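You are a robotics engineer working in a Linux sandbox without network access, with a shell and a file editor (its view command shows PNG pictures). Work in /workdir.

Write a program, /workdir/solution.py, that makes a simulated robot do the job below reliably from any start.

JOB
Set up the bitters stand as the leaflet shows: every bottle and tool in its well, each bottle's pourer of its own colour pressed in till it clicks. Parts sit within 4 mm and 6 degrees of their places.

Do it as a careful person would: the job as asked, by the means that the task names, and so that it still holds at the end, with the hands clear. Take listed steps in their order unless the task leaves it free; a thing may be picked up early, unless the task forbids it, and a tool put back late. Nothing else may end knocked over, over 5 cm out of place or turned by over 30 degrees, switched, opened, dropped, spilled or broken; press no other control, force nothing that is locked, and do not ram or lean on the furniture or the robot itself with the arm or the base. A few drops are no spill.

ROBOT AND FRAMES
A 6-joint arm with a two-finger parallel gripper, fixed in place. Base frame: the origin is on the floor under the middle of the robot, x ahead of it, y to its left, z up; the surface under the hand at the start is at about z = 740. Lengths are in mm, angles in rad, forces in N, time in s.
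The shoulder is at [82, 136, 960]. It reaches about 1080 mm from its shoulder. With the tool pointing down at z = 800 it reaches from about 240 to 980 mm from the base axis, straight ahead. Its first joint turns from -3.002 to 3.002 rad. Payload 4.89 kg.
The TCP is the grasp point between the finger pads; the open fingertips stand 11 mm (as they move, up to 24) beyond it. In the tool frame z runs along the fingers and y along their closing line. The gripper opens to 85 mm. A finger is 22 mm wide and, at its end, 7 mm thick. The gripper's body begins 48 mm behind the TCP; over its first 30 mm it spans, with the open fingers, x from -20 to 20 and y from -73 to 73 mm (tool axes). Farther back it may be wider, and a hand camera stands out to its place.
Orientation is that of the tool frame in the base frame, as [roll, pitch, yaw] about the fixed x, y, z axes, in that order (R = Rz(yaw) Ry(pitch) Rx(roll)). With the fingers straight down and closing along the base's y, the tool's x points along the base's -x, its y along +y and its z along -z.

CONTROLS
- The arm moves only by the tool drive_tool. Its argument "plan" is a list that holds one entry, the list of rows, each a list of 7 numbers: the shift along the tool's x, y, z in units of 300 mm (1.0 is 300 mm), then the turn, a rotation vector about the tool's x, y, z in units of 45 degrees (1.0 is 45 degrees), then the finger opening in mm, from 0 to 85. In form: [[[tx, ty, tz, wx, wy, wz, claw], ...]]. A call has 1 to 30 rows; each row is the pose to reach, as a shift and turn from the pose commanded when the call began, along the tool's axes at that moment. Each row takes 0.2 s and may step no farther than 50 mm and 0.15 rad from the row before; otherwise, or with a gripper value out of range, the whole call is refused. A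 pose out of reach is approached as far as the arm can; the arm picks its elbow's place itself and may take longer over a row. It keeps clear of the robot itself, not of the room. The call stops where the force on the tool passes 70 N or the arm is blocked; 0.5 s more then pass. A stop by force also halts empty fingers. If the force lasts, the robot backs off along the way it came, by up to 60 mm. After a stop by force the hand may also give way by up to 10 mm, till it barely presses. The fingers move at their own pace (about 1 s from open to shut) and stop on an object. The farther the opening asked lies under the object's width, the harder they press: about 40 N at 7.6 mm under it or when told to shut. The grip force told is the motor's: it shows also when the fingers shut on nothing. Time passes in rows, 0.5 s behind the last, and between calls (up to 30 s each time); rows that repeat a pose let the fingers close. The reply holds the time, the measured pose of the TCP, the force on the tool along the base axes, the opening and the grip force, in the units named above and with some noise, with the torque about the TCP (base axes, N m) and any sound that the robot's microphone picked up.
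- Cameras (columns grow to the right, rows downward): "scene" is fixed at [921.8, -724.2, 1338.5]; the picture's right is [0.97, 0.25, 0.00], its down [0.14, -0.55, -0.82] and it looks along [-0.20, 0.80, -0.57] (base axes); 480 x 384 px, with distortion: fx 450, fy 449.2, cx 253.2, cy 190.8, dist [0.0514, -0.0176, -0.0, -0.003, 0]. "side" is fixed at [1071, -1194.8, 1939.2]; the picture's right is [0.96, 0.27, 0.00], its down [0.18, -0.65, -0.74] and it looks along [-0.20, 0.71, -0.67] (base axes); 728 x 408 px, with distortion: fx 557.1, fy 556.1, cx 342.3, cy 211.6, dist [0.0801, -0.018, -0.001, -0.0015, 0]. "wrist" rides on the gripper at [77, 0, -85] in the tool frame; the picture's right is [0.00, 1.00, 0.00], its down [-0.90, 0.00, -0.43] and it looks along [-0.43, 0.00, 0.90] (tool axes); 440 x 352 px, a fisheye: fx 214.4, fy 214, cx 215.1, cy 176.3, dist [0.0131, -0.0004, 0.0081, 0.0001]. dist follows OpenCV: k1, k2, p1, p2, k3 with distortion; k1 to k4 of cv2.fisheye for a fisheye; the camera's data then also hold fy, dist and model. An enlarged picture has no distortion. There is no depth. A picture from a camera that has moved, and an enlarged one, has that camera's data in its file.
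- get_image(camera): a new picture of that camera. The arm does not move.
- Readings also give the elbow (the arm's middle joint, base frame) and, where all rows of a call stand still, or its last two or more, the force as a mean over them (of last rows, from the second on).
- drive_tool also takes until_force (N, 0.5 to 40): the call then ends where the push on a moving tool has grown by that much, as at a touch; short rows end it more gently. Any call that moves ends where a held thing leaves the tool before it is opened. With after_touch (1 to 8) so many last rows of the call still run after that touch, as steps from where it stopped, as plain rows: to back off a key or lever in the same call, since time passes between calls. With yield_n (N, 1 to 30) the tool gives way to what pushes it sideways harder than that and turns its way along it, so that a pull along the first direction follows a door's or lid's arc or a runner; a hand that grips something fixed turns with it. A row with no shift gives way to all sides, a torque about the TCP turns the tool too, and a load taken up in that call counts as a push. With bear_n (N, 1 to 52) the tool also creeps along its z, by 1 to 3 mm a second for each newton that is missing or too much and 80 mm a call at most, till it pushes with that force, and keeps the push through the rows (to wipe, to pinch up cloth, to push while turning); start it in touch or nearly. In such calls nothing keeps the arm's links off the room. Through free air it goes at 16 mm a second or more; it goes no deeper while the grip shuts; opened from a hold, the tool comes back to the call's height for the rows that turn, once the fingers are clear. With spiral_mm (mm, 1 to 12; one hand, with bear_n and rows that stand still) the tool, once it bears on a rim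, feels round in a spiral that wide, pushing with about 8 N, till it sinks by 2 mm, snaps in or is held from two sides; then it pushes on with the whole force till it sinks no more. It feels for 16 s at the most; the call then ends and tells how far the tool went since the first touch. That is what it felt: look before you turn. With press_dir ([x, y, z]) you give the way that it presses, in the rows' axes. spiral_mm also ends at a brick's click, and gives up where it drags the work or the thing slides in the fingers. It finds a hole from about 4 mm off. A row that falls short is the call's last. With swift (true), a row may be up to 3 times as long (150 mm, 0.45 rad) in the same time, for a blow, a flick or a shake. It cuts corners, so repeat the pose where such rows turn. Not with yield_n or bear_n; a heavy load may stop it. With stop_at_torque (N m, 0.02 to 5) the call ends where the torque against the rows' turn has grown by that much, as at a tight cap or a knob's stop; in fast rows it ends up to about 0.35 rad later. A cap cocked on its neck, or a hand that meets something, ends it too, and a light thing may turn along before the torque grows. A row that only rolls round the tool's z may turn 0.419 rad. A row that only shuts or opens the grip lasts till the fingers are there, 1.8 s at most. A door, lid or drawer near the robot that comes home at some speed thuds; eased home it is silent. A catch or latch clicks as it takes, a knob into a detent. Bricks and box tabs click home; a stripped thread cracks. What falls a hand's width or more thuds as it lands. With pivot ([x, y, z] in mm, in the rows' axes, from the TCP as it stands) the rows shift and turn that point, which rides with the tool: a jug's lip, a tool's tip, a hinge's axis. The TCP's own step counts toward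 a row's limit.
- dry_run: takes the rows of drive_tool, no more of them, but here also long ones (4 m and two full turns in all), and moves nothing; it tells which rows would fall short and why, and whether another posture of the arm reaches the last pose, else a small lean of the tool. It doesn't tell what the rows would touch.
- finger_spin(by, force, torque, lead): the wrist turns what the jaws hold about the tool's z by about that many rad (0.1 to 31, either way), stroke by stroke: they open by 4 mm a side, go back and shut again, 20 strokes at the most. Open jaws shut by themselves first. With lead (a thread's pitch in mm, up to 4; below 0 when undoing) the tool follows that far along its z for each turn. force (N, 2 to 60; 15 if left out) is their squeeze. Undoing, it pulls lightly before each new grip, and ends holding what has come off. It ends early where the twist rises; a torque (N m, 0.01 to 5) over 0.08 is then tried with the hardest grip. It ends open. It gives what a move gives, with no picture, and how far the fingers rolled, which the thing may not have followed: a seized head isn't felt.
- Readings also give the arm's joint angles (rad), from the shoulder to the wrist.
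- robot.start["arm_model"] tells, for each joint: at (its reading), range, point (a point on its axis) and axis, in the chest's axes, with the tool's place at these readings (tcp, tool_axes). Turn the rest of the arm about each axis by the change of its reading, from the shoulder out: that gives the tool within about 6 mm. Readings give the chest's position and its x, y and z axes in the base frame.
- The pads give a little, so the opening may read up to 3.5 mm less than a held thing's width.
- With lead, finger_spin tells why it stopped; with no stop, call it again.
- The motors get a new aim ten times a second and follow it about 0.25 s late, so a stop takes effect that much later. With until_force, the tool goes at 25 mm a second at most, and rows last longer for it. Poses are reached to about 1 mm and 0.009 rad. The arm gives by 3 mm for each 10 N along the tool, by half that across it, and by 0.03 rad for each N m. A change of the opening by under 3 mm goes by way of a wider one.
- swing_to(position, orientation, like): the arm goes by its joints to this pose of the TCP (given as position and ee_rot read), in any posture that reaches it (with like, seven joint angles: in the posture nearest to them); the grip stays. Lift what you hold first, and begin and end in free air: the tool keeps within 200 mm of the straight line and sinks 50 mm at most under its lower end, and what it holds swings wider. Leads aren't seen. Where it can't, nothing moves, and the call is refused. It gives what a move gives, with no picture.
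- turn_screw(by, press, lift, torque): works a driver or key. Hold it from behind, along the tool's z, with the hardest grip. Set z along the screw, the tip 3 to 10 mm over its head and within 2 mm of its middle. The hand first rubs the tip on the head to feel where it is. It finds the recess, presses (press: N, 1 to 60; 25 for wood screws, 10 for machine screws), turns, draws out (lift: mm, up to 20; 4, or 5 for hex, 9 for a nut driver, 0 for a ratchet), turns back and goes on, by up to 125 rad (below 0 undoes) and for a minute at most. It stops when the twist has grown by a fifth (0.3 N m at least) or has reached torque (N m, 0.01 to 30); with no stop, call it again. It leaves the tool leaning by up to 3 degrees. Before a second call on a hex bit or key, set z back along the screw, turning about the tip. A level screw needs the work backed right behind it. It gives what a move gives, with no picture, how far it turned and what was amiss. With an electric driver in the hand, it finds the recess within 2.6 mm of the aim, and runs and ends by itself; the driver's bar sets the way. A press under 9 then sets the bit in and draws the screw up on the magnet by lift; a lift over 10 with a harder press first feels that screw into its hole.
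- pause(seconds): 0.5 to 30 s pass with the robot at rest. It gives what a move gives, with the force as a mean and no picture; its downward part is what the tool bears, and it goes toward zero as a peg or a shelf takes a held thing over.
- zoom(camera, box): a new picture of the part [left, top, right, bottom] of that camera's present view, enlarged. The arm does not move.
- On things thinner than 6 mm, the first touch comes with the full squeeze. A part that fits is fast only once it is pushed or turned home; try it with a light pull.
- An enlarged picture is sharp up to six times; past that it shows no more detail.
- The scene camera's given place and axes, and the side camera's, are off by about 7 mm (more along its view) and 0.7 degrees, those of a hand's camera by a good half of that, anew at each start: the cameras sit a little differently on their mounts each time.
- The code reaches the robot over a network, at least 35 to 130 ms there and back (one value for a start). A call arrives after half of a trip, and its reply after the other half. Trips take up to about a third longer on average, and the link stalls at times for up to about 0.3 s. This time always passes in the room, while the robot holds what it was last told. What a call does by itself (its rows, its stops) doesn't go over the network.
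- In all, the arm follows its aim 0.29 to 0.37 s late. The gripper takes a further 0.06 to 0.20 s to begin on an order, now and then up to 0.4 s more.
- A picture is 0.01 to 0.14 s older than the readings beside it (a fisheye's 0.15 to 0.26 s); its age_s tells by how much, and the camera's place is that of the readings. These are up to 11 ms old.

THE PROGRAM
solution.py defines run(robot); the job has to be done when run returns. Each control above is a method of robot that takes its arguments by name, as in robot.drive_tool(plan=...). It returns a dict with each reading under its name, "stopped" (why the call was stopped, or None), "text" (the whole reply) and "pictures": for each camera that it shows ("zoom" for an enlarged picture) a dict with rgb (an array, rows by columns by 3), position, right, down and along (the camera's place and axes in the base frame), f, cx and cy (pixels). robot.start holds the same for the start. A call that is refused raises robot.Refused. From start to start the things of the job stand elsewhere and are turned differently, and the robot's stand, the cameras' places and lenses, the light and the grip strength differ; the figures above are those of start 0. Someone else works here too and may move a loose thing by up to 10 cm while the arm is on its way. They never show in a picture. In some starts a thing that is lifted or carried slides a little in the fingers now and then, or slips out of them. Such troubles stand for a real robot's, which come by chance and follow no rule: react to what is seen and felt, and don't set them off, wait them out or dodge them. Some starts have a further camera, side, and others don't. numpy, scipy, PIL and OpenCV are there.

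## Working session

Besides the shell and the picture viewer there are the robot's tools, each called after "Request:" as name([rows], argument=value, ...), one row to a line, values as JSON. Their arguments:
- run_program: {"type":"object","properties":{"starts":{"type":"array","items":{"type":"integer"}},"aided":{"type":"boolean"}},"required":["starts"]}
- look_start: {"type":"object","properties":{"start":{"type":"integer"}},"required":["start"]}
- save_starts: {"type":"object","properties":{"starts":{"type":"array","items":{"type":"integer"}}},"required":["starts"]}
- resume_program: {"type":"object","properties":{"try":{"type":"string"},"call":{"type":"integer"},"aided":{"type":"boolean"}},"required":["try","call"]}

Start 0 reads:
t: 0.0
position: [557.9, 55.5, 1062.4]
ee_rot: [-3.141, 0.0, -3.142]
force: [-0.8, -0.4, -0.6]
ft_torque: [0.0, -0.03, 0.0]
gripper_width: 85.3
finger_force: 0.1
joint angles: [-0.161, -0.002, 0.0, 1.78, 1.777, 1.571, -0.161]
elbow: [59.1, 6.9, 1385.4]
chest position: [-0.1, -0.0, 960.1]
chest axes: [[1.0, 0.0, 0.0], [0.0, 1.0, 0.0], [0.0, 0.0, 1.0]]
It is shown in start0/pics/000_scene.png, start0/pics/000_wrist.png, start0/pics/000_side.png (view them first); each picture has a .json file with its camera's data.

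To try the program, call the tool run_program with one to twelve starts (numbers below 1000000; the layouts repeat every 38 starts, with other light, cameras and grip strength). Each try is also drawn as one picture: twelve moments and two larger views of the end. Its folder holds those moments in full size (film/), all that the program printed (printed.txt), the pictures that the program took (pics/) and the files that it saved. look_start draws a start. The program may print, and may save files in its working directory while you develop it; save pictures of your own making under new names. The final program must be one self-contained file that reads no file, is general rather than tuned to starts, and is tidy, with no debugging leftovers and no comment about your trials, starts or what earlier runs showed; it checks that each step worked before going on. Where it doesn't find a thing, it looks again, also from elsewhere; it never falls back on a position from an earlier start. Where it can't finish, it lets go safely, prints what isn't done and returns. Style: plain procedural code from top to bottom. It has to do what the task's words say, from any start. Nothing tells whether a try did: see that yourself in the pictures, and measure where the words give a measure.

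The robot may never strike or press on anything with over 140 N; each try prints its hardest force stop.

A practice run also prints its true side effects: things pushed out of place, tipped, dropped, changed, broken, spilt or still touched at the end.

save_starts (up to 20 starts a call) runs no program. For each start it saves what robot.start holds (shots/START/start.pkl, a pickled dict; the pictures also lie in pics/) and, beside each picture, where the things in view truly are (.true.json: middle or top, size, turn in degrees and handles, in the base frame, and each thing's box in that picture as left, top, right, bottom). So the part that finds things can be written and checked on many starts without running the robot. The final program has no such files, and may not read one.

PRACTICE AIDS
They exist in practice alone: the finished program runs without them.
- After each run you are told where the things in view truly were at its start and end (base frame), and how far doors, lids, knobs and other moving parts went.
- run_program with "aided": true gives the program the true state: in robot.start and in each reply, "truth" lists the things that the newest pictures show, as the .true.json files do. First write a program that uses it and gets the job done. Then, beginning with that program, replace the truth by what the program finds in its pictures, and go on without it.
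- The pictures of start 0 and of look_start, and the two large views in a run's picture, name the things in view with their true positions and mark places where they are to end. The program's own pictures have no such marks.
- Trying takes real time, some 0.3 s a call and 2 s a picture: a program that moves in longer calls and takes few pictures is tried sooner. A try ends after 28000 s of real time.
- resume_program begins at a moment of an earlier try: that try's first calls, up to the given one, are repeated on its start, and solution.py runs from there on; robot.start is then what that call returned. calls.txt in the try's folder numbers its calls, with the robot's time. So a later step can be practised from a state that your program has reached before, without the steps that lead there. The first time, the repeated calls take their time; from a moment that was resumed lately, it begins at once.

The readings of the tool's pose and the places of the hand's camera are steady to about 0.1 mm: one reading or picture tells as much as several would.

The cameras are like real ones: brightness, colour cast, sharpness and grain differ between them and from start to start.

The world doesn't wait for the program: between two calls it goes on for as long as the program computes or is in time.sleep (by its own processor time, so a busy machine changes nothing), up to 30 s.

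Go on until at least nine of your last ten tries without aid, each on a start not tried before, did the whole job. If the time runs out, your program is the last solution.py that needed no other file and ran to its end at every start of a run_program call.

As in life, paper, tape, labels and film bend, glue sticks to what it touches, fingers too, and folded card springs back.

```bash
cd /workdir; ls -laR . | head -50; for f in start0/pics/*.json; do echo $f; cat $f; echo; done; nproc; free -g; python3 -c "import cv2, numpy, scipy; print(cv2.__version__, numpy.__version__, scipy.__version__)"; python3 --version
```

```text
.:
total 16
drwxr-xr-x  4 agent agent 4096 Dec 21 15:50 .
drwxr-xr-x 22 root  root  4096 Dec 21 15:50 ..
drwxr-xr-x  2 agent agent 4096 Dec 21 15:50 pics
drwxr-xr-x  3 agent agent 4096 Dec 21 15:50 start0

./pics:
total 8
drwxr-xr-x 2 agent agent 4096 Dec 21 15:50 .
drwxr-xr-x 4 agent agent 4096 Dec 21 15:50 ..

./start0:
total 12
drwxr-xr-x 3 agent agent 4096 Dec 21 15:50 .
drwxr-xr-x 4 agent agent 4096 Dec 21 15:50 ..
drwxr-xr-x 2 agent agent 4096 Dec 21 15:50 pics

./start0/pics:
total 960
drwxr-xr-x 2 agent agent   4096 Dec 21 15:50 .
drwxr-xr-x 3 agent agent   4096 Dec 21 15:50 ..
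-rw-r--r-- 1 agent agent    272 Jan  1  1970 000_scene.json
-rw-r--r-- 1 agent agent 296023 Jan  1  1970 000_scene.png
-rw-r--r-- 1 agent agent    276 Jan  1  1970 000_side.json
-rw-r--r-- 1 agent agent 434904 Jan  1  1970 000_side.png
-rw-r--r-- 1 agent agent    264 Jan  1  1970 000_wrist.json
-rw-r--r-- 1 agent agent 221286 Jan  1  1970 000_wrist.png
start0/pics/000_scene.json
{"position": [921.8, -724.2, 1338.5], "right": [0.9692, 0.2462, 0.0], "down": [0.1405, -0.5532, -0.8211], "along": [-0.2021, 0.7958, -0.5708], "f": 450.0, "cx": 253.2, "cy": 190.8, "fy": 449.2, "dist": [0.0514, -0.0176, -0.0, -0.003, 0], "model": "radial", "age_s": 0.029}
start0/pics/000_side.json
{"position": [1071.0, -1194.8, 1939.2], "right": [0.9617, 0.2741, 0.0], "down": [0.1846, -0.6478, -0.7391], "along": [-0.2026, 0.7108, -0.6736], "f": 557.1, "cx": 342.3, "cy": 211.6, "fy": 556.1, "dist": [0.0801, -0.018, -0.001, -0.0015, 0], "model": "radial", "age_s": 0.049}
start0/pics/000_wrist.json
{"position": [481.3, 55.7, 1147.0], "right": [-0.0006, 1.0, 0.0006], "down": [0.9028, 0.0003, 0.43], "along": [0.43, 0.0008, -0.9028], "f": 214.4, "cx": 215.1, "cy": 176.3, "fy": 214.0, "dist": [0.0131, -0.0004, 0.0081, 0.0001], "model": "fisheye", "age_s": 0.181}
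2
               total        used        free      shared  buff/cache   available
Mem:               3           0           3           0           0           3
Swap:              0           0           0
4.12.0 2.3.5 1.16.1
Python 3.13.15
```

View /workdir/start0/pics/000_scene.png

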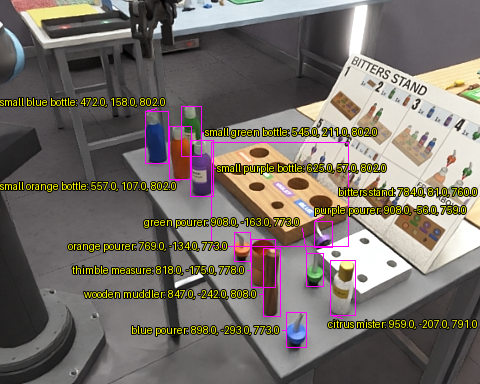

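View /workdir/start0/pics/000_wrist.png

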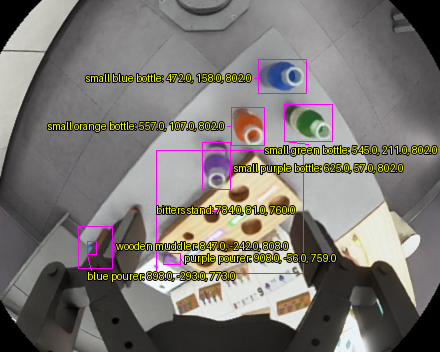

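View /workdir/start0/pics/000_side.png

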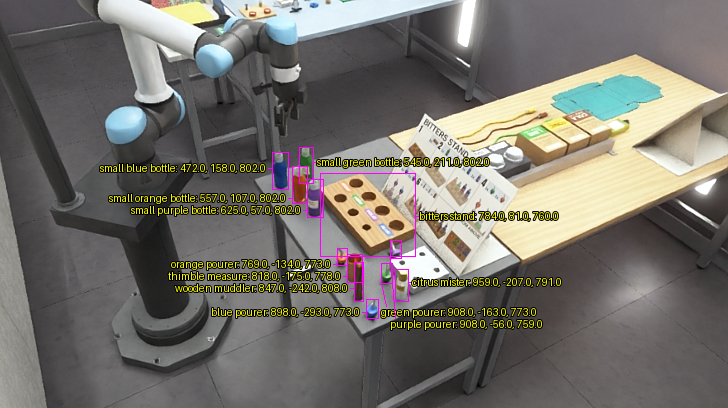

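Request:
save_starts(starts=[0,1,2,3,4,5,6,7,8,9,10,11,12,13,14,15,16,17,18,19])

```text
shots/0: start.pkl, pics/000_scene.true.json, pics/000_wrist.true.json, pics/000_side.true.json
shots/1: start.pkl, pics/000_scene.true.json, pics/000_wrist.true.json, pics/000_side.true.json
shots/2: start.pkl, pics/000_scene.true.json, pics/000_wrist.true.json, pics/000_side.true.json
shots/3: start.pkl, pics/000_scene.true.json, pics/000_wrist.true.json, pics/000_side.true.json
shots/4: start.pkl, pics/000_scene.true.json, pics/000_wrist.true.json, pics/000_side.true.json
shots/5: start.pkl, pics/000_scene.true.json, pics/000_wrist.true.json, pics/000_side.true.json
shots/6: start.pkl, pics/000_scene.true.json, pics/000_wrist.true.json, pics/000_side.true.json
shots/7: start.pkl, pics/000_scene.true.json, pics/000_wrist.true.json, pics/000_side.true.json
shots/8: start.pkl, pics/000_scene.true.json, pics/000_wrist.true.json, pics/000_side.true.json
shots/9: start.pkl, pics/000_scene.true.json, pics/000_wrist.true.json, pics/000_side.true.json
shots/10: start.pkl, pics/000_scene.true.json, pics/000_wrist.true.json, pics/000_side.true.json
shots/11: start.pkl, pics/000_scene.true.json, pics/000_wrist.true.json, pics/000_side.true.json
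shots/12: start.pkl, pics/000_scene.true.json, pics/000_wrist.true.json, pics/000_side.true.json
shots/13: start.pkl, pics/000_scene.true.json, pics/000_wrist.true.json, pics/000_side.true.json
shots/14: start.pkl, pics/000_scene.true.json, pics/000_wrist.true.json, pics/000_side.true.json
shots/15: start.pkl, pics/000_scene.true.json, pics/000_wrist.true.json, pics/000_side.true.json
shots/16: start.pkl, pics/000_scene.true.json, pics/000_wrist.true.json, pics/000_side.true.json
shots/17: start.pkl, pics/000_scene.true.json, pics/000_wrist.true.json, pics/000_side.true.json
shots/18: start.pkl, pics/000_scene.true.json, pics/000_wrist.true.json, pics/000_side.true.json
shots/19: start.pkl, pics/000_scene.true.json, pics/000_wrist.true.json, pics/000_side.true.json
```

Request:
save_starts(starts=[20,21,22,23,24,25,26,27,28,29,30,31,32,33,34,35,36,37])

```text
shots/20: start.pkl, pics/000_scene.true.json, pics/000_wrist.true.json, pics/000_side.true.json
shots/21: start.pkl, pics/000_scene.true.json, pics/000_wrist.true.json, pics/000_side.true.json
shots/22: start.pkl, pics/000_scene.true.json, pics/000_wrist.true.json, pics/000_side.true.json
shots/23: start.pkl, pics/000_scene.true.json, pics/000_wrist.true.json, pics/000_side.true.json
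shots/24: start.pkl, pics/000_scene.true.json, pics/000_wrist.true.json, pics/000_side.true.json
shots/25: start.pkl, pics/000_scene.true.json, pics/000_wrist.true.json, pics/000_side.true.json
shots/26: start.pkl, pics/000_scene.true.json, pics/000_wrist.true.json, pics/000_side.true.json
shots/27: start.pkl, pics/000_scene.true.json, pics/000_wrist.true.json, pics/000_side.true.json
shots/28: start.pkl, pics/000_scene.true.json, pics/000_wrist.true.json, pics/000_side.true.json
shots/29: start.pkl, pics/000_scene.true.json, pics/000_wrist.true.json, pics/000_side.true.json
shots/30: start.pkl, pics/000_scene.true.json, pics/000_wrist.true.json, pics/000_side.true.json
shots/31: start.pkl, pics/000_scene.true.json, pics/000_wrist.true.json, pics/000_side.true.json
shots/32: start.pkl, pics/000_scene.true.json, pics/000_wrist.true.json, pics/000_side.true.json
shots/33: start.pkl, pics/000_scene.true.json, pics/000_wrist.true.json, pics/000_side.true.json
shots/34: start.pkl, pics/000_scene.true.json, pics/000_wrist.true.json, pics/000_side.true.json
shots/35: start.pkl, pics/000_scene.true.json, pics/000_wrist.true.json, pics/000_side.true.json
shots/36: start.pkl, pics/000_scene.true.json, pics/000_wrist.true.json, pics/000_side.true.json
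shots/37: start.pkl, pics/000_scene.true.json, pics/000_wrist.true.json, pics/000_side.true.json
```

```bash
cd /workdir; ls -R shots/0; cat shots/0/pics/000_scene.true.json; python3 -c "
import pickle
s=pickle.load(open('shots/0/start.pkl','rb'))
for k,v in s.items():
    if k=='pictures':
        for c,p in v.items(): print(c,{a:(b if a!='rgb' else b.shape) for a,b in p.items()})
    else: print(k,':',v)
"
```

```text
shots/0:
pics
start.pkl

shots/0/pics:
000_scene.json
000_scene.png
000_scene.true.json
000_side.json
000_side.png
000_side.true.json
000_wrist.json
000_wrist.png
000_wrist.true.json
{"time_s": 0.0, "things": [{"name": "bitters stand", "centre": [784.0, 81.0, 760.0], "size": [310.0, 160.0, 40.0], "yaw": -43.0, "tilt": 0, "foot_top_z": [740.0, 780.0], "box": [211, 142, 348, 246]}, {"name": "small orange bottle", "centre": [557.0, 107.0, 802.0], "size": [46.0, 46.0, 125.0], "yaw": 179.0, "tilt": 0, "foot_top_z": [740.0, 865.0], "box": [169, 126, 191, 179]}, {"name": "small green bottle", "centre": [545.0, 211.0, 802.0], "size": [46.0, 46.0, 125.0], "yaw": -42.0, "tilt": 0, "foot_top_z": [740.0, 865.0], "box": [181, 106, 201, 156]}, {"name": "small purple bottle", "centre": [625.0, 57.0, 802.0], "size": [46.0, 46.0, 125.0], "yaw": -42.0, "tilt": 0, "foot_top_z": [740.0, 865.0], "box": [190, 140, 213, 196]}, {"name": "small blue bottle", "centre": [472.0, 158.0, 802.0], "size": [46.0, 46.0, 125.0], "yaw": -156.0, "tilt": 0, "foot_top_z": [740.0, 865.0], "box": [145, 111, 168, 163]}, {"name": "thimble measure", "centre": [818.0, -175.0, 778.0], "size": [40.0, 40.0, 77.0], "yaw": 54.0, "tilt": 0, "foot_top_z": [740.0, 817.0], "box": [251, 239, 275, 287]}, {"name": "citrus mister", "centre": [959.0, -207.0, 791.0], "size": [32.0, 32.0, 102.0], "yaw": -46.0, "tilt":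 0, "foot_top_z": [740.0, 842.0], "box": [330, 260, 355, 315]}, {"name": "wooden muddler", "centre": [847.0, -242.0, 808.0], "size": [24.0, 24.0, 137.0], "yaw": 142.0, "tilt": 0, "foot_top_z": [740.0, 877.0], "box": [263, 248, 280, 316]}, {"name": "orange pourer", "centre": [769.0, -134.0, 773.0], "size": [30.0, 30.0, 67.0], "yaw": 13.0, "tilt": 0, "foot_top_z": [740.0, 807.0], "box": [234, 232, 250, 261]}, {"name": "green pourer", "centre": [908.0, -163.0, 773.0], "size": [30.0, 30.0, 67.0], "yaw": -78.0, "tilt": 0, "foot_top_z": [740.0, 807.0], "box": [306, 253, 323, 286]}, {"name": "purple pourer", "centre": [908.0, -56.0, 759.0], "size": [30.0, 30.0, 67.0], "yaw": 157.0, "tilt": 67, "foot_top_z": [730.0, 789.0], "box": [314, 221, 332, 247]}, {"name": "blue pourer", "centre": [898.0, -293.0, 773.0], "size": [30.0, 30.0, 67.0], "yaw": -132.0, "tilt": 0, "foot_top_z": [740.0, 807.0], "box": [286, 312, 306, 347]}]}stopped : None
text : t: 0.0
position: [557.9, 55.5, 1062.4]
ee_rot: [-3.141, 0.0, -3.142]
force: [-0.8, -0.4, -0.6]
ft_torque: [0.0, -0.03, 0.0]
gripper_width: 85.3
finger_force: 0.1
joint angles: [-0.161, -0.002, 0.0, 1.78, 1.777, 1.571, -0.161]
elbow: [59.1, 6.9, 1385.4]
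chest position: [-0.1, -0.0, 960.1]
chest axes: [[1.0, 0.0, 0.0], [0.0, 1.0, 0.0], [0.0, 0.0, 1.0]]
t : 0.0
position : [557.9, 55.5, 1062.4]
ee_rot : [-3.141, 0.0, -3.142]
force : [-0.8, -0.4, -0.6]
ft_torque : [0.0, -0.03, 0.0]
gripper_width : 85.3
finger_force : 0.1
joint angles : [-0.161, -0.002, 0.0, 1.78, 1.777, 1.571, -0.161]
elbow : [59.1, 6.9, 1385.4]
chest position : [-0.1, -0.0, 960.1]
chest axes : [[1.0, 0.0, 0.0], [0.0, 1.0, 0.0], [0.0, 0.0, 1.0]]
scene {'position': array([ 921.8, -724.2, 1338.5]), 'right': array([0.9692, 0.2462, 0.    ]), 'down': array([ 0.1405, -0.5532, -0.8211]), 'along': array([-0.2021,  0.7958, -0.5708]), 'f': 450.0, 'cx': 253.2, 'cy': 190.8, 'fy': 449.2, 'dist': array([ 0.0514, -0.0176, -0.    , -0.003 ,  0.    ]), 'model': 'radial', 'age_s': 0.029, 'rgb': (384, 480, 3)}
wrist {'position': array([ 481.3,   55.7, 1147. ]), 'right': array([-6.e-04,  1.e+00,  6.e-04]), 'down': array([9.028e-01, 3.000e-04, 4.300e-01]), 'along': array([ 4.300e-01,  8.000e-04, -9.028e-01]), 'f': 214.4, 'cx': 215.1, 'cy': 176.3, 'fy': 214.0, 'dist': array([ 0.0131, -0.0004,  0.0081,  0.0001]), 'model': 'fisheye', 'age_s': 0.181, 'rgb': (352, 440, 3)}
side {'position': array([ 1071. , -1194.8,  1939.2]), 'right': array([0.9617, 0.2741, 0.    ]), 'down': array([ 0.1846, -0.6478, -0.7391]), 'along': array([-0.2026,  0.7108, -0.6736]), 'f': 557.1, 'cx': 342.3, 'cy': 211.6, 'fy': 556.1, 'dist': array([ 0.0801, -0.018 , -0.001 , -0.0015,  0.    ]), 'model': 'radial', 'age_s': 0.049, 'rgb': (408, 728, 3)}
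arm_model : {'at': [-0.16022, -0.00244, 0.0, 1.77971, 1.77709, 1.5708, -0.16022], 'range': [[-2.96706, 2.96706], [-1.65806, 1.95477], [0.0, 0.0], [0.03491, 2.86234], [-1.15192, 4.76475], [-2.96706, 2.96706], [-3.05433, 3.05433]], 'point': [[60.0, 0.0, 0.0], [82.0, 136.2, 0.0], [82.0, 136.2, 0.0], [60.1, 7.1, 425.0], [438.8, -54.1, 344.7], [459.1, 71.3, 344.7], [557.8, 55.3, 244.7]], 'axis': [[0.0, 0.0, 1.0], [0.1595, 0.9872, 0.0], [0.0, 0.0, 0.0], [0.1595, 0.9872, 0.0], [-0.1595, -0.9872, 0.0], [-0.9872, 0.1595, 0.0], [0.0, 0.0, -1.0]], 'slides': [False, False, False, False, False, False, False], 'tcp': [557.8, 55.3, 102.6], 'tool_axes': [[-1.0, -0.0001, 0.0], [-0.0001, 1.0, 0.0], [0.0, 0.0, -1.0]]}
```

```bash
cd /workdir; cat > mont.py <<'E'
import sys, cv2, numpy as np
def montage(ims, cols, out, labels=None):
    h=max(i.shape[0] for i in ims); w=max(i.shape[1] for i in ims)
    rows=(len(ims)+cols-1)//cols
    M=np.zeros((rows*h,cols*w,3),np.uint8)
    for k,i in enumerate(ims):
        r,c=divmod(k,cols); M[r*h:r*h+i.shape[0],c*w:c*w+i.shape[1]]=i
        if labels: cv2.putText(M,str(labels[k]),(c*w+5,r*h+20),0,0.7,(0,255,255),2)
    cv2.imwrite(out,M)
if __name__=='__main__':
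    out=sys.argv[1]; cols=int(sys.argv[2]); sc=float(sys.argv[3]); fs=sys.argv[4:]
    ims=[cv2.resize(cv2.imread(f),None,fx=sc,fy=sc,interpolation=cv2.INTER_CUBIC if sc>1 else cv2.INTER_AREA) for f in fs]
    montage(ims,cols,out,[f.split('/')[-1][:-4] if 'shots' not in f else f.split('/')[1] for f in fs])
E
mkdir -p v; python3 mont.py v/a.png 4 1 $(for i in 0 1 2 3 4 5 6 7 8 9 10 11; do echo shots/$i/pics/000_scene.png; done)
python3 - <<'E'
import json,pickle,numpy as np
for i in range(38):
    s=pickle.load(open(f'shots/{i}/start.pkl','rb'))
    th={}
    for c in s['pictures']:
        for t in json.load(open(f'shots/{i}/pics/000_{c}.true.json'))['things']: th[t['name']]=t
    print('==',i,s['position'],s['chest position'],list(s['pictures']),s['pictures']['scene']['position'],[p['rgb'].shape[:2] for p in s['pictures'].values()])
    if i<8:
      for n,t in th.items(): print('   ',n,t['centre'],t['size'],t['yaw'],t['tilt'],t['foot_top_z'])
E
```

```text
== 0 [557.9, 55.5, 1062.4] [-0.1, -0.0, 960.1] ['scene', 'wrist', 'side'] [ 921.8 -724.2 1338.5] [(384, 480), (352, 440), (408, 728)]
    bitters stand [784.0, 81.0, 760.0] [310.0, 160.0, 40.0] -43.0 0 [740.0, 780.0]
    small orange bottle [557.0, 107.0, 802.0] [46.0, 46.0, 125.0] 179.0 0 [740.0, 865.0]
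    small green bottle [545.0, 211.0, 802.0] [46.0, 46.0, 125.0] -42.0 0 [740.0, 865.0]
    small purple bottle [625.0, 57.0, 802.0] [46.0, 46.0, 125.0] -42.0 0 [740.0, 865.0]
    small blue bottle [472.0, 158.0, 802.0] [46.0, 46.0, 125.0] -156.0 0 [740.0, 865.0]
    thimble measure [818.0, -175.0, 778.0] [40.0, 40.0, 77.0] 54.0 0 [740.0, 817.0]
    citrus mister [959.0, -207.0, 791.0] [32.0, 32.0, 102.0] -46.0 0 [740.0, 842.0]
    wooden muddler [847.0, -242.0, 808.0] [24.0, 24.0, 137.0] 142.0 0 [740.0, 877.0]
    orange pourer [769.0, -134.0, 773.0] [30.0, 30.0, 67.0] 13.0 0 [740.0, 807.0]
    green pourer [908.0, -163.0, 773.0] [30.0, 30.0, 67.0] -78.0 0 [740.0, 807.0]
    purple pourer [908.0, -56.0, 759.0] [30.0, 30.0, 67.0] 157.0 67 [730.0, 789.0]
    blue pourer [898.0, -293.0, 773.0] [30.0, 30.0, 67.0] -132.0 0 [740.0, 807.0]
== 1 [538.5, 155.2, 1001.2] [0.0, 0.2, 959.9] ['scene', 'wrist', 'side'] [ 830.7 -802.1 1746.6] [(384, 480), (352, 440), (408, 728)]
    bitters stand [717.0, 127.0, 760.0] [310.0, 160.0, 40.0] -47.0 0 [740.0, 780.0]
    small orange bottle [473.0, 172.0, 802.0] [46.0, 46.0, 125.0] 157.0 0 [740.0, 865.0]
    small green bottle [489.0, 290.0, 802.0] [46.0, 46.0, 125.0] -26.0 0 [740.0, 865.0]
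    small purple bottle [622.0, 351.0, 802.0] [46.0, 46.0, 125.0] -62.0 0 [740.0, 865.0]
    small blue bottle [510.0, 94.0, 802.0] [46.0, 46.0, 125.0] -46.0 0 [740.0, 865.0]
    thimble measure [596.0, 25.0, 778.0] [40.0, 40.0, 77.0] 64.0 0 [740.0, 817.0]
    citrus mister [707.0, -94.0, 791.0] [32.0, 32.0, 102.0] -31.0 0 [740.0, 842.0]
    wooden muddler [811.0, -136.0, 808.0] [24.0, 24.0, 137.0] 124.0 0 [740.0, 877.0]
    orange pourer [801.0, -73.0, 773.0] [30.0, 30.0, 67.0] 34.0 0 [740.0, 807.0]
    green pourer [847.0, -182.0, 773.0] [30.0, 30.0, 67.0] 104.0 0 [740.0, 807.0]
    purple pourer [676.0, -38.0, 773.0] [30.0, 30.0, 67.0] 107.0 0 [740.0, 807.0]
    blue pourer [877.0, -120.0, 773.0] [30.0, 30.0, 67.0] -132.0 0 [740.0, 807.0]
    bitters leaflet [902.0, 236.0, 873.0] [420.0, 193.0, 265.0] -46.0 0 [740.0, 1005.0]
== 2 [400.4, 193.3, 1059.2] [-0.0, 0.0, 960.1] ['scene', 'wrist', 'side'] [ 724.6 -766.6 1394. ] [(384, 480), (352, 440), (408, 728)]
    bitters stand [785.0, -14.0, 760.0] [310.0, 160.0, 40.0] -45.0 0 [740.0, 780.0]
    small orange bottle [515.0, -14.0, 802.0] [46.0, 46.0, 125.0] 65.0 0 [740.0, 865.0]
    small green bottle [641.0, 143.0, 802.0] [46.0, 46.0, 125.0] -173.0 0 [740.0, 865.0]
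    small purple bottle [744.0, 237.0, 802.0] [46.0, 46.0, 125.0] 174.0 0 [740.0, 865.0]
    small blue bottle [531.0, 87.0, 802.0] [46.0, 46.0, 125.0] 52.0 0 [740.0, 865.0]
    thimble measure [693.0, -141.0, 778.0] [40.0, 40.0, 77.0] -74.0 0 [740.0, 817.0]
    citrus mister [905.0, -269.0, 791.0] [32.0, 32.0, 102.0] -73.0 0 [740.0, 842.0]
    wooden muddler [863.0, -297.0, 808.0] [24.0, 24.0, 137.0] 135.0 0 [740.0, 877.0]
    orange pourer [889.0, -341.0, 773.0] [30.0, 30.0, 67.0] -58.0 0 [740.0, 807.0]
    green pourer [961.0, -75.0, 755.0] [30.0, 30.0, 67.0] 176.0 90 [737.0, 772.0]
    purple pourer [762.0, -236.0, 773.0] [30.0, 30.0, 67.0] 50.0 0 [740.0, 807.0]
    blue pourer [1037.0, -190.0, 782.0] [30.0, 30.0, 67.0] -58.0 0 [749.0, 816.0]
== 3 [529.7, 181.6, 1087.2] [-0.1, 0.1, 959.8] ['scene', 'wrist', 'side'] [ 906.  -718.7 1589.9] [(384, 480), (352, 440), (408, 728)]
    bitters stand [714.0, -85.0, 760.0] [310.0, 160.0, 40.0] -45.0 0 [740.0, 780.0]
    small orange bottle [709.0, -298.0, 802.0] [46.0, 46.0, 125.0] -178.0 0 [740.0, 865.0]
    small green bottle [758.0, 160.0, 802.0] [46.0, 46.0, 125.0] 26.0 0 [740.0, 865.0]
    small purple bottle [554.0, -137.0, 802.0] [46.0, 46.0, 125.0] 7.0 0 [740.0, 865.0]
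    small blue bottle [588.0, 124.0, 802.0] [46.0, 46.0, 125.0] -38.0 0 [740.0, 865.0]
    thimble measure [604.0, -224.0, 778.0] [40.0, 40.0, 77.0] 68.0 0 [740.0, 817.0]
    citrus mister [824.0, -426.0, 791.0] [32.0, 32.0, 102.0] -178.0 0 [740.0, 842.0]
    wooden muddler [740.0, -370.0, 808.0] [24.0, 24.0, 137.0] 134.0 0 [740.0, 877.0]
    orange pourer [816.0, -219.0, 771.0] [30.0, 30.0, 67.0] 156.0 36 [733.0, 809.0]
    green pourer [919.0, -198.0, 782.0] [30.0, 30.0, 67.0] -45.0 0 [749.0, 816.0]
    purple pourer [787.0, -327.0, 773.0] [30.0, 30.0, 67.0] -173.0 0 [740.0, 807.0]
    blue pourer [991.0, -285.0, 773.0] [30.0, 30.0, 67.0] 65.0 0 [740.0, 807.0]
== 4 [573.0, -208.5, 1011.1] [0.1, -0.0, 959.8] ['scene', 'wrist', 'side'] [ 210.3  512.8 1447.6] [(384, 480), (352, 440), (408, 728)]
    bitters stand [643.0, 57.0, 760.0] [310.0, 160.0, 40.0] -45.0 0 [740.0, 780.0]
    small orange bottle [666.0, 329.0, 802.0] [46.0, 46.0, 125.0] 11.0 0 [740.0, 865.0]
    small green bottle [432.0, 54.0, 802.0] [46.0, 46.0, 125.0] -28.0 0 [740.0, 865.0]
    small purple bottle [503.0, -8.0, 802.0] [46.0, 46.0, 125.0] 57.0 0 [740.0, 865.0]
    small blue bottle [389.0, 220.0, 802.0] [46.0, 46.0, 125.0] -19.0 0 [740.0, 865.0]
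    thimble measure [671.0, -175.0, 778.0] [40.0, 40.0, 77.0] -29.0 0 [740.0, 817.0]
    citrus mister [570.0, -59.0, 791.0] [32.0, 32.0, 102.0] -150.0 0 [740.0, 842.0]
    wooden muddler [730.0, -213.0, 808.0] [24.0, 24.0, 137.0] 133.0 0 [740.0, 877.0]
    orange pourer [799.0, -248.0, 773.0] [30.0, 30.0, 67.0] 73.0 0 [740.0, 807.0]
    green pourer [917.0, -162.0, 773.0] [30.0, 30.0, 67.0] 121.0 0 [740.0, 807.0]
    purple pourer [742.0, -303.0, 773.0] [30.0, 30.0, 67.0] -78.0 0 [740.0, 807.0]
    blue pourer [788.0, -217.0, 755.0] [30.0, 30.0, 67.0] -41.0 90 [737.0, 772.0]
    pourer block [846.0, -102.0, 753.0] [120.0, 120.0, 27.0] -44.0 0 [740.0, 767.0]
== 5 [640.2, 4.7, 1012.2] [-0.1, -0.2, 960.1] ['scene', 'wrist', 'side'] [ 980.9 -825.6 1755.6] [(384, 480), (352, 440), (408, 728)]
    bitters stand [726.0, 126.0, 760.0] [310.0, 160.0, 40.0] -47.0 0 [740.0, 780.0]
    small orange bottle [798.0, 375.0, 802.0] [46.0, 46.0, 125.0] 109.0 0 [740.0, 865.0]
    small green bottle [516.0, 283.0, 802.0] [46.0, 46.0, 125.0] -1.0 0 [740.0, 865.0]
    small purple bottle [462.0, 180.0, 802.0] [46.0, 46.0, 125.0] -78.0 0 [740.0, 865.0]
    small blue bottle [648.0, -17.0, 802.0] [46.0, 46.0, 125.0] -135.0 0 [740.0, 865.0]
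    thimble measure [723.0, -89.0, 778.0] [40.0, 40.0, 77.0] 91.0 0 [740.0, 817.0]
    citrus mister [797.0, -138.0, 791.0] [32.0, 32.0, 102.0] 168.0 0 [740.0, 842.0]
    wooden muddler [890.0, -209.0, 808.0] [24.0, 24.0, 137.0] 109.0 0 [740.0, 877.0]
    orange pourer [831.0, -45.0, 773.0] [30.0, 30.0, 67.0] 122.0 0 [740.0, 807.0]
    green pourer [896.0, 17.0, 773.0] [30.0, 30.0, 67.0] 54.0 0 [740.0, 807.0]
    purple pourer [854.0, -165.0, 773.0] [30.0, 30.0, 67.0] -33.0 0 [740.0, 807.0]
    blue pourer [849.0, -267.0, 773.0] [30.0, 30.0, 67.0] 180.0 0 [740.0, 807.0]
    pourer block [955.0, -71.0, 753.0] [120.0, 120.0, 27.0] -45.0 0 [740.0, 767.0]
    bitters leaflet [990.0, 161.0, 873.0] [420.0, 193.0, 265.0] -45.0 0 [740.0, 1005.0]
== 6 [533.5, -252.4, 1018.2] [-0.0, -0.1, 959.9] ['scene', 'wrist', 'side'] [ 875.5 -715.3 1896. ] [(384, 480), (352, 440), (408, 728)]
    bitters stand [723.0, 117.0, 760.0] [310.0, 160.0, 40.0] -44.0 0 [740.0, 780.0]
    small orange bottle [668.0, -37.0, 802.0] [46.0, 46.0, 125.0] 88.0 0 [740.0, 865.0]
    small green bottle [540.0, 107.0, 802.0] [46.0, 46.0, 125.0] -31.0 0 [740.0, 865.0]
    small purple bottle [575.0, 27.0, 802.0] [46.0, 46.0, 125.0] 171.0 0 [740.0, 865.0]
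    small blue bottle [509.0, 294.0, 802.0] [46.0, 46.0, 125.0] -113.0 0 [740.0, 865.0]
    thimble measure [865.0, -151.0, 778.0] [40.0, 40.0, 77.0] -111.0 0 [740.0, 817.0]
    citrus mister [784.0, -133.0, 791.0] [32.0, 32.0, 102.0] 140.0 0 [740.0, 842.0]
    wooden muddler [821.0, -233.0, 808.0] [24.0, 24.0, 137.0] 116.0 0 [740.0, 877.0]
    orange pourer [749.0, -80.0, 773.0] [30.0, 30.0, 67.0] 131.0 0 [740.0, 807.0]
    green pourer [771.0, -203.0, 773.0] [30.0, 30.0, 67.0] 160.0 0 [740.0, 807.0]
    purple pourer [981.0, -164.0, 773.0] [30.0, 30.0, 67.0] -62.0 0 [740.0, 807.0]
    blue pourer [891.0, -209.0, 773.0] [30.0, 30.0, 67.0] -38.0 0 [740.0, 807.0]
== 7 [469.4, -256.2, 995.2] [-0.0, -0.0, 960.0] ['scene', 'wrist', 'side'] [ 716.5 -776.4 1506.9] [(384, 480), (352, 440), (408, 728)]
    bitters stand [611.0, -32.0, 760.0] [310.0, 160.0, 40.0] -46.0 0 [740.0, 780.0]
    small orange bottle [534.0, -159.0, 802.0] [46.0, 46.0, 125.0] -179.0 0 [740.0, 865.0]
    small green bottle [413.0, 174.0, 802.0] [46.0, 46.0, 125.0] -170.0 0 [740.0, 865.0]
    small purple bottle [452.0, -60.0, 802.0] [46.0, 46.0, 125.0] -156.0 0 [740.0, 865.0]
    small blue bottle [532.0, 185.0, 802.0] [46.0, 46.0, 125.0] 77.0 0 [740.0, 865.0]
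    thimble measure [621.0, -228.0, 778.0] [40.0, 40.0, 77.0] 98.0 0 [740.0, 817.0]
    citrus mister [738.0, -233.0, 791.0] [32.0, 32.0, 102.0] 133.0 0 [740.0, 842.0]
    wooden muddler [793.0, -294.0, 808.0] [24.0, 24.0, 137.0] 107.0 0 [740.0, 877.0]
    orange pourer [701.0, -292.0, 773.0] [30.0, 30.0, 67.0] -40.0 0 [740.0, 807.0]
    green pourer [940.0, -208.0, 773.0] [30.0, 30.0, 67.0] 140.0 0 [740.0, 807.0]
    purple pourer [772.0, -61.0, 755.0] [30.0, 30.0, 67.0] -142.0 90 [737.0, 773.0]
    blue pourer [885.0, -185.0, 782.0] [30.0, 30.0, 67.0] -49.0 0 [749.0, 816.0]
    pourer block [836.0, -182.0, 753.0] [120.0, 120.0, 27.0] -49.0 0 [740.0, 767.0]
== 8 [614.3, -109.4, 1064.7] [-0.0, 0.0, 959.9] ['scene', 'wrist', 'side'] [ 771.6 -659.2 1492.6] [(384, 480), (352, 440), (408, 728)]
== 9 [355.4, -297.8, 996.0] [0.0, -0.1, 960.0] ['scene', 'wrist', 'side'] [ 776.1 -824.7 1841.5] [(384, 480), (352, 440), (408, 728)]
== 10 [372.6, 241.8, 994.9] [0.1, 0.0, 960.0] ['scene', 'wrist', 'side'] [ 737.9 -626.5 1563.2] [(384, 480), (352, 440), (408, 728)]
== 11 [413.8, -401.1, 1031.8] [0.1, -0.0, 960.1] ['scene', 'wrist', 'side'] [ 678.4 -588.3 1633.4] [(384, 480), (352, 440), (408, 728)]
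== 12 [471.1, -256.6, 1044.3] [0.1, -0.0, 959.9] ['scene', 'wrist', 'side'] [ 778.5 -556.  1591. ] [(384, 480), (352, 440), (408, 728)]
== 13 [584.4, 19.2, 1016.5] [0.0, 0.0, 960.0] ['scene', 'wrist', 'side'] [ 644.  -766.6 1373.3] [(384, 480), (352, 440), (408, 728)]
== 14 [515.7, 143.4, 1053.1] [-0.1, -0.0, 960.1] ['scene', 'wrist', 'side'] [ 752.9 -768.7 1895.6] [(384, 480), (352, 440), (408, 728)]
== 15 [364.0, 254.9, 1069.8] [-0.0, -0.0, 960.0] ['scene', 'wrist', 'side'] [ 700.2 -516.3 1624.4] [(384, 480), (352, 440), (408, 728)]
== 16 [613.1, -12.7, 1083.6] [0.1, -0.2, 960.0] ['scene', 'wrist', 'side'] [ 733.7 -549.7 1608.6] [(384, 480), (352, 440), (408, 728)]
== 17 [533.3, 171.9, 1072.9] [0.1, -0.0, 959.8] ['scene', 'wrist', 'side'] [ 751.3 -926.  1744.3] [(384, 480), (352, 440), (408, 728)]
== 18 [472.8, -412.7, 1019.0] [-0.0, 0.1, 960.0] ['scene', 'wrist', 'side'] [ 1033.3 -1007.2  1617.4] [(384, 480), (352, 440), (408, 728)]
== 19 [582.1, 75.4, 1077.0] [-0.2, 0.2, 960.1] ['scene', 'wrist', 'side'] [ 781.  -632.2 1579.9] [(384, 480), (352, 440), (408, 728)]
== 20 [516.7, 248.0, 1078.0] [-0.0, 0.0, 959.9] ['scene', 'wrist', 'side'] [ 959.2 -617.5 1386.3] [(384, 480), (352, 440), (408, 728)]
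== 21 [404.9, -373.9, 1098.8] [0.1, -0.2, 959.8] ['scene', 'wrist', 'side'] [ 620.4 -724.6 1537.4] [(384, 480), (352, 440), (408, 728)]
== 22 [535.0, 166.9, 990.6] [-0.0, 0.1, 960.1] ['scene', 'wrist', 'side'] [ 792.2 -588.4 1539.6] [(384, 480), (352, 440), (408, 728)]
== 23 [440.6, -323.6, 1060.7] [-0.1, -0.2, 960.1] ['scene', 'wrist', 'side'] [ 629.8 -524.1 1611.3] [(384, 480), (352, 440), (408, 728)]
== 24 [455.0, 298.5, 1043.5] [-0.1, -0.1, 960.1] ['scene', 'wrist', 'side'] [ 927.6 -480.1 1614.8] [(384, 480), (352, 440), (408, 728)]
== 25 [641.0, -60.3, 992.4] [-0.1, -0.1, 960.0] ['scene', 'wrist', 'side'] [ 687.6 -940.4 1760.4] [(384, 480), (352, 440), (408, 728)]
== 26 [346.1, -265.8, 1069.2] [0.0, -0.0, 960.0] ['scene', 'wrist', 'side'] [ 814.6 -870.9 1886.2] [(384, 480), (352, 440), (408, 728)]
== 27 [552.3, -39.2, 1066.7] [-0.1, 0.1, 959.9] ['scene', 'wrist', 'side'] [ 924.2 -838.1 1761.6] [(384, 480), (352, 440), (408, 728)]
== 28 [494.7, -325.7, 1027.3] [-0.0, 0.1, 960.2] ['scene', 'wrist', 'side'] [ 919.1 -723.6 1458.4] [(384, 480), (352, 440), (408, 728)]
== 29 [546.0, 125.7, 1022.7] [0.0, 0.0, 960.0] ['scene', 'wrist', 'side'] [ 720.5 -920.9 1357.8] [(384, 480), (352, 440), (408, 728)]
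== 30 [488.8, 221.0, 1086.7] [0.1, 0.0, 960.1] ['scene', 'wrist', 'side'] [ 693.7 -685.1 1346.5] [(384, 480), (352, 440), (408, 728)]
== 31 [560.0, -20.6, 1076.5] [0.1, -0.0, 960.1] ['scene', 'wrist', 'side'] [ 915.9 -730.9 1353.9] [(384, 480), (352, 440), (408, 728)]
== 32 [558.2, 71.5, 1041.1] [-0.1, -0.1, 960.0] ['scene', 'wrist', 'side'] [ 915.1 -672.3 1430.4] [(384, 480), (352, 440), (408, 728)]
== 33 [616.1, 177.9, 1001.9] [0.0, 0.0, 960.0] ['scene', 'wrist', 'side'] [ 794.1 -433.1 1573.4] [(384, 480), (352, 440), (408, 728)]
== 34 [539.4, 129.8, 1065.6] [0.0, -0.0, 960.1] ['scene', 'wrist', 'side'] [ 892.8 -634.  1539.6] [(384, 480), (352, 440), (408, 728)]
== 35 [541.5, -271.1, 1055.3] [-0.1, 0.1, 960.0] ['scene', 'wrist', 'side'] [ 728.9 -861.7 1361.4] [(384, 480), (352, 440), (408, 728)]
== 36 [378.3, 288.4, 1001.2] [0.1, 0.1, 960.1] ['scene', 'wrist', 'side'] [ 886.7 -615.  1455.5] [(384, 480), (352, 440), (408, 728)]
== 37 [606.9, -87.8, 1023.8] [-0.1, -0.0, 960.0] ['scene', 'wrist', 'side'] [ 667.4 -637.5 1578.1] [(384, 480), (352, 440), (408, 728)]
```

View /workdir/v/a.png

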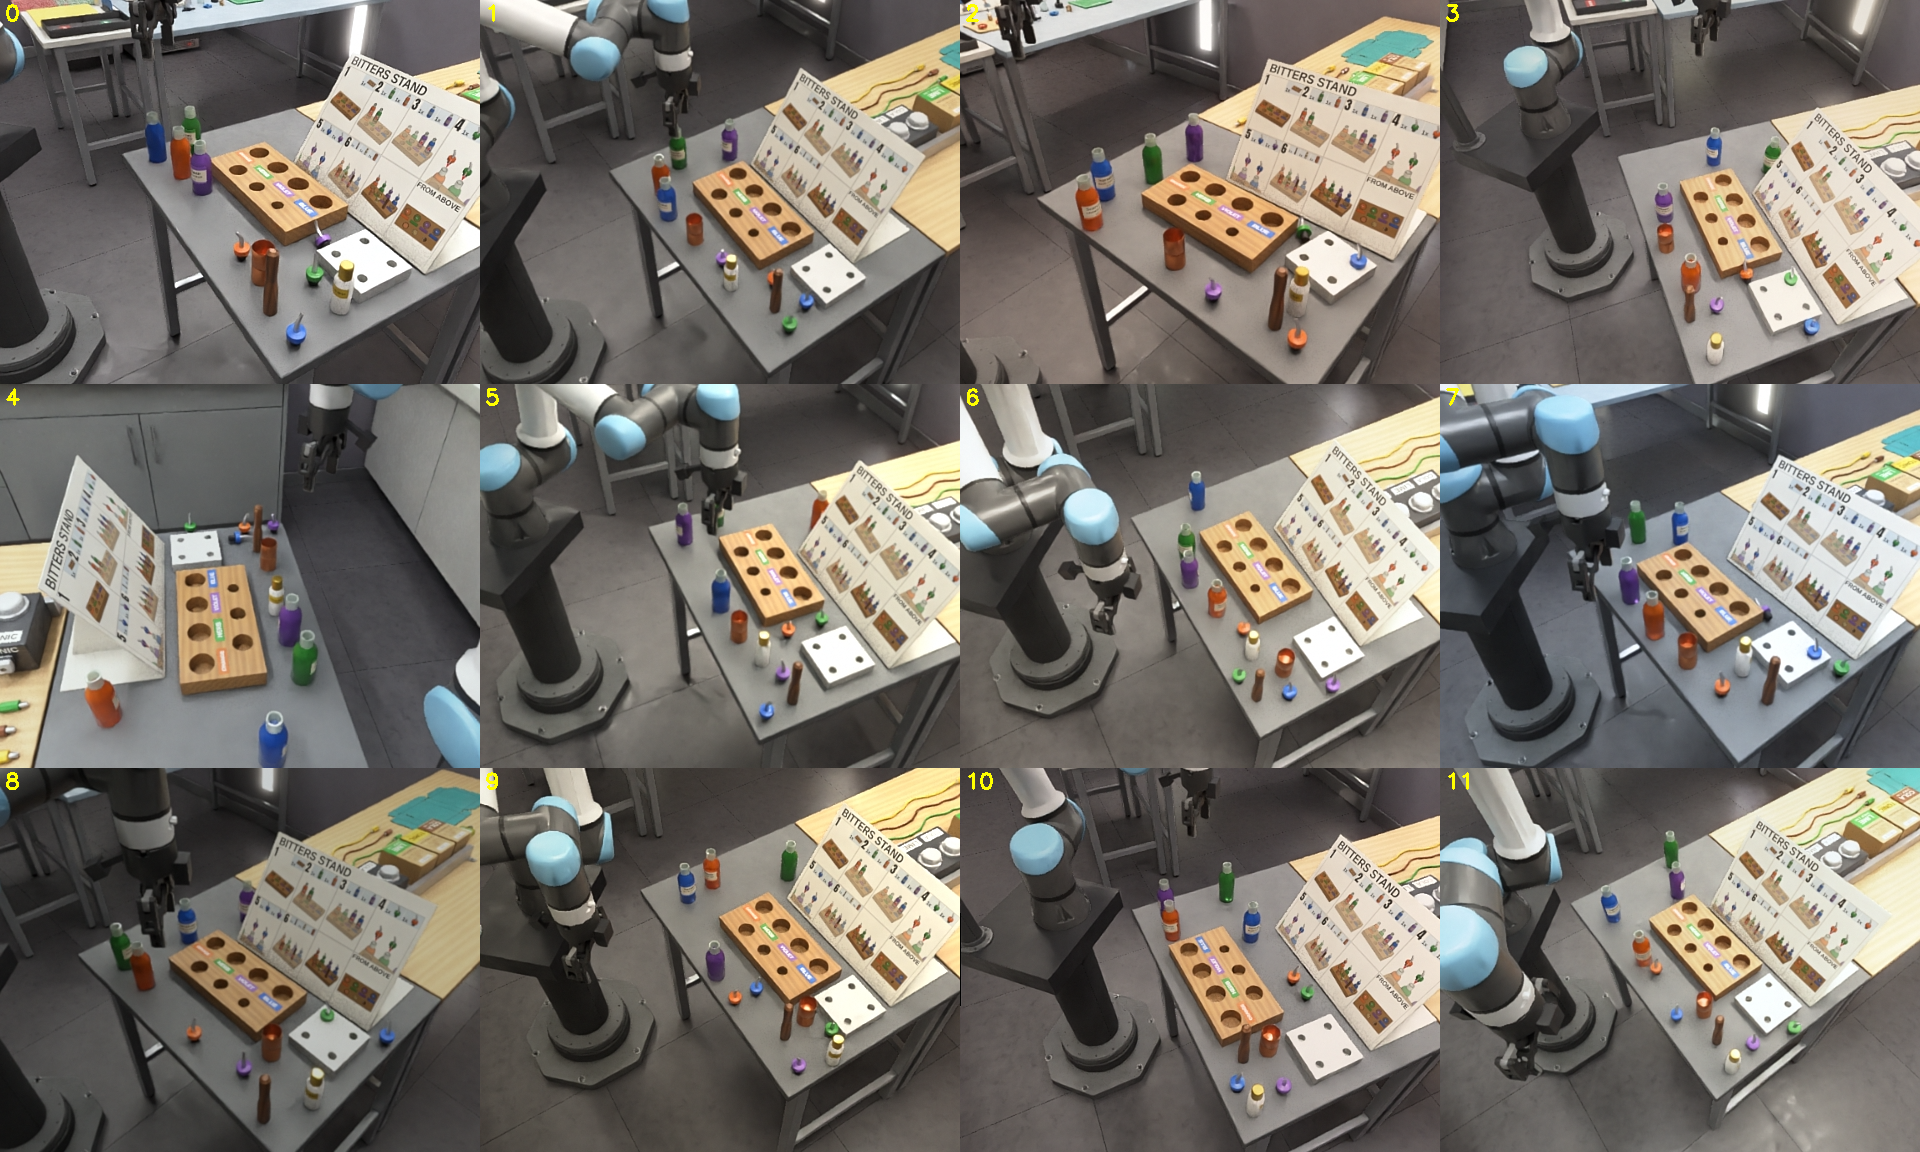

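```bash
cd /workdir; python3 mont.py v/a.png 4 1 $(for i in $(seq 12 23); do echo shots/$i/pics/000_scene.png; done); python3 mont.py v/b.png 4 1 $(for i in $(seq 24 37); do echo shots/$i/pics/000_scene.png; done)
python3 - <<'E'
import json,pickle,numpy as np
for i in range(38):
    s=pickle.load(open(f'shots/{i}/start.pkl','rb'))
    th={}
    for c in s['pictures']:
        for t in json.load(open(f'shots/{i}/pics/000_{c}.true.json'))['things']: th[t['name']]=t
    st=th['bitters stand']
    print(i,len(th),st['centre'][:2],st['yaw'],[(n,t['centre'],t['yaw'],t['tilt']) for n,t in th.items() if t['tilt']>0 or t['foot_top_z'][0]!=740], 'maxr',int(max(np.hypot(*t['centre'][:2]) for n,t in th.items() if 'leaf' not in n and 'block' not in n)))
E
```

```text
0 12 [784.0, 81.0] -43.0 [('purple pourer', [908.0, -56.0, 759.0], 157.0, 67)] maxr 981
1 13 [717.0, 127.0] -47.0 [] maxr 885
2 12 [785.0, -14.0] -45.0 [('green pourer', [961.0, -75.0, 755.0], 176.0, 90), ('blue pourer', [1037.0, -190.0, 782.0], -58.0, 0)] maxr 1054
3 12 [714.0, -85.0] -45.0 [('orange pourer', [816.0, -219.0, 771.0], 156.0, 36), ('green pourer', [919.0, -198.0, 782.0], -45.0, 0)] maxr 1031
4 13 [643.0, 57.0] -45.0 [('blue pourer', [788.0, -217.0, 755.0], -41.0, 90)] maxr 931
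5 14 [726.0, 126.0] -47.0 [] maxr 914
6 12 [723.0, 117.0] -44.0 [] maxr 994
7 13 [611.0, -32.0] -46.0 [('purple pourer', [772.0, -61.0, 755.0], -142.0, 90), ('blue pourer', [885.0, -185.0, 782.0], -49.0, 0)] maxr 962
8 13 [714.0, 57.0] -45.0 [('green pourer', [919.0, -57.0, 782.0], -45.0, 0)] maxr 1044
9 12 [688.0, -6.0] -44.0 [] maxr 906
10 12 [544.0, -49.0] 137.0 [] maxr 796
11 12 [626.0, 16.0] -45.0 [] maxr 901
12 12 [734.0, 123.0] -44.0 [] maxr 987
13 14 [678.0, 38.0] -45.0 [('green pourer', [796.0, -106.0, 756.0], -153.0, 85)] maxr 867
14 13 [617.0, 15.0] -42.0 [('orange pourer', [775.0, -153.0, 782.0], -42.0, 0), ('blue pourer', [873.0, -148.0, 782.0], -42.0, 0)] maxr 885
15 12 [531.0, 87.0] -48.0 [('blue pourer', [702.0, -28.0, 759.0], 82.0, 67)] maxr 797
16 12 [750.0, 21.0] -45.0 [] maxr 977
17 13 [655.0, -13.0] -46.0 [('purple pourer', [692.0, -257.0, 755.0], 118.0, 90), ('blue pourer', [784.0, -227.0, 755.0], 12.0, 90)] maxr 837
18 12 [679.0, -50.0] -45.0 [] maxr 920
19 13 [679.0, 21.0] -45.0 [('purple pourer', [898.0, -201.0, 782.0], -46.0, 0)] maxr 920
20 12 [758.0, 86.0] -46.0 [('orange pourer', [905.0, -71.0, 782.0], -45.0, 0)] maxr 926
21 12 [635.0, 9.0] -45.0 [('blue pourer', [908.0, -196.0, 782.0], -45.0, 0)] maxr 928
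22 15 [600.0, 38.0] -44.0 [('yellow coupling', [711.0, 445.0, 749.0], 136.0, 90), ('brown coupling', [756.0, 424.0, 749.0], 136.0, 90)] maxr 866
23 12 [688.0, 104.0] -47.0 [('green pourer', [835.0, -161.0, 755.0], 122.0, 90), ('blue pourer', [933.0, -59.0, 782.0], -43.0, 0)] maxr 934
24 12 [713.0, 128.0] -46.0 [('blue pourer', [779.0, -43.0, 755.0], -72.0, 90)] maxr 902
25 14 [737.0, 63.0] -47.0 [] maxr 1032
26 12 [679.0, -120.0] -45.0 [] maxr 926
27 12 [750.0, 72.0] -49.0 [('green pourer', [957.0, -12.0, 782.0], -44.0, 0)] maxr 1037
28 12 [651.0, -76.0] -47.0 [] maxr 932
29 14 [638.0, -87.0] -43.0 [('green coupling', [817.0, 277.0, 749.0], 136.0, 90)] maxr 931
30 13 [608.0, 92.0] -45.0 [('green pourer', [796.0, -38.0, 782.0], -39.0, 0), ('blue pourer', [850.0, -82.0, 782.0], -39.0, 0)] maxr 853
31 13 [648.0, 0.0] -43.0 [] maxr 926
32 14 [625.0, 8.0] -41.0 [] maxr 842
33 14 [642.0, 177.0] 140.0 [] maxr 905
34 13 [607.0, 37.0] -42.0 [] maxr 923
35 12 [714.0, -14.0] -45.0 [] maxr 994
36 12 [600.0, -9.0] -55.0 [('blue pourer', [898.0, -106.0, 782.0], -45.0, 0)] maxr 948
37 14 [608.0, 35.0] -46.0 [('green pourer', [753.0, -56.0, 771.0], -114.0, 37), ('blue pourer', [857.0, -138.0, 782.0], -47.0, 0)] maxr 899
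```

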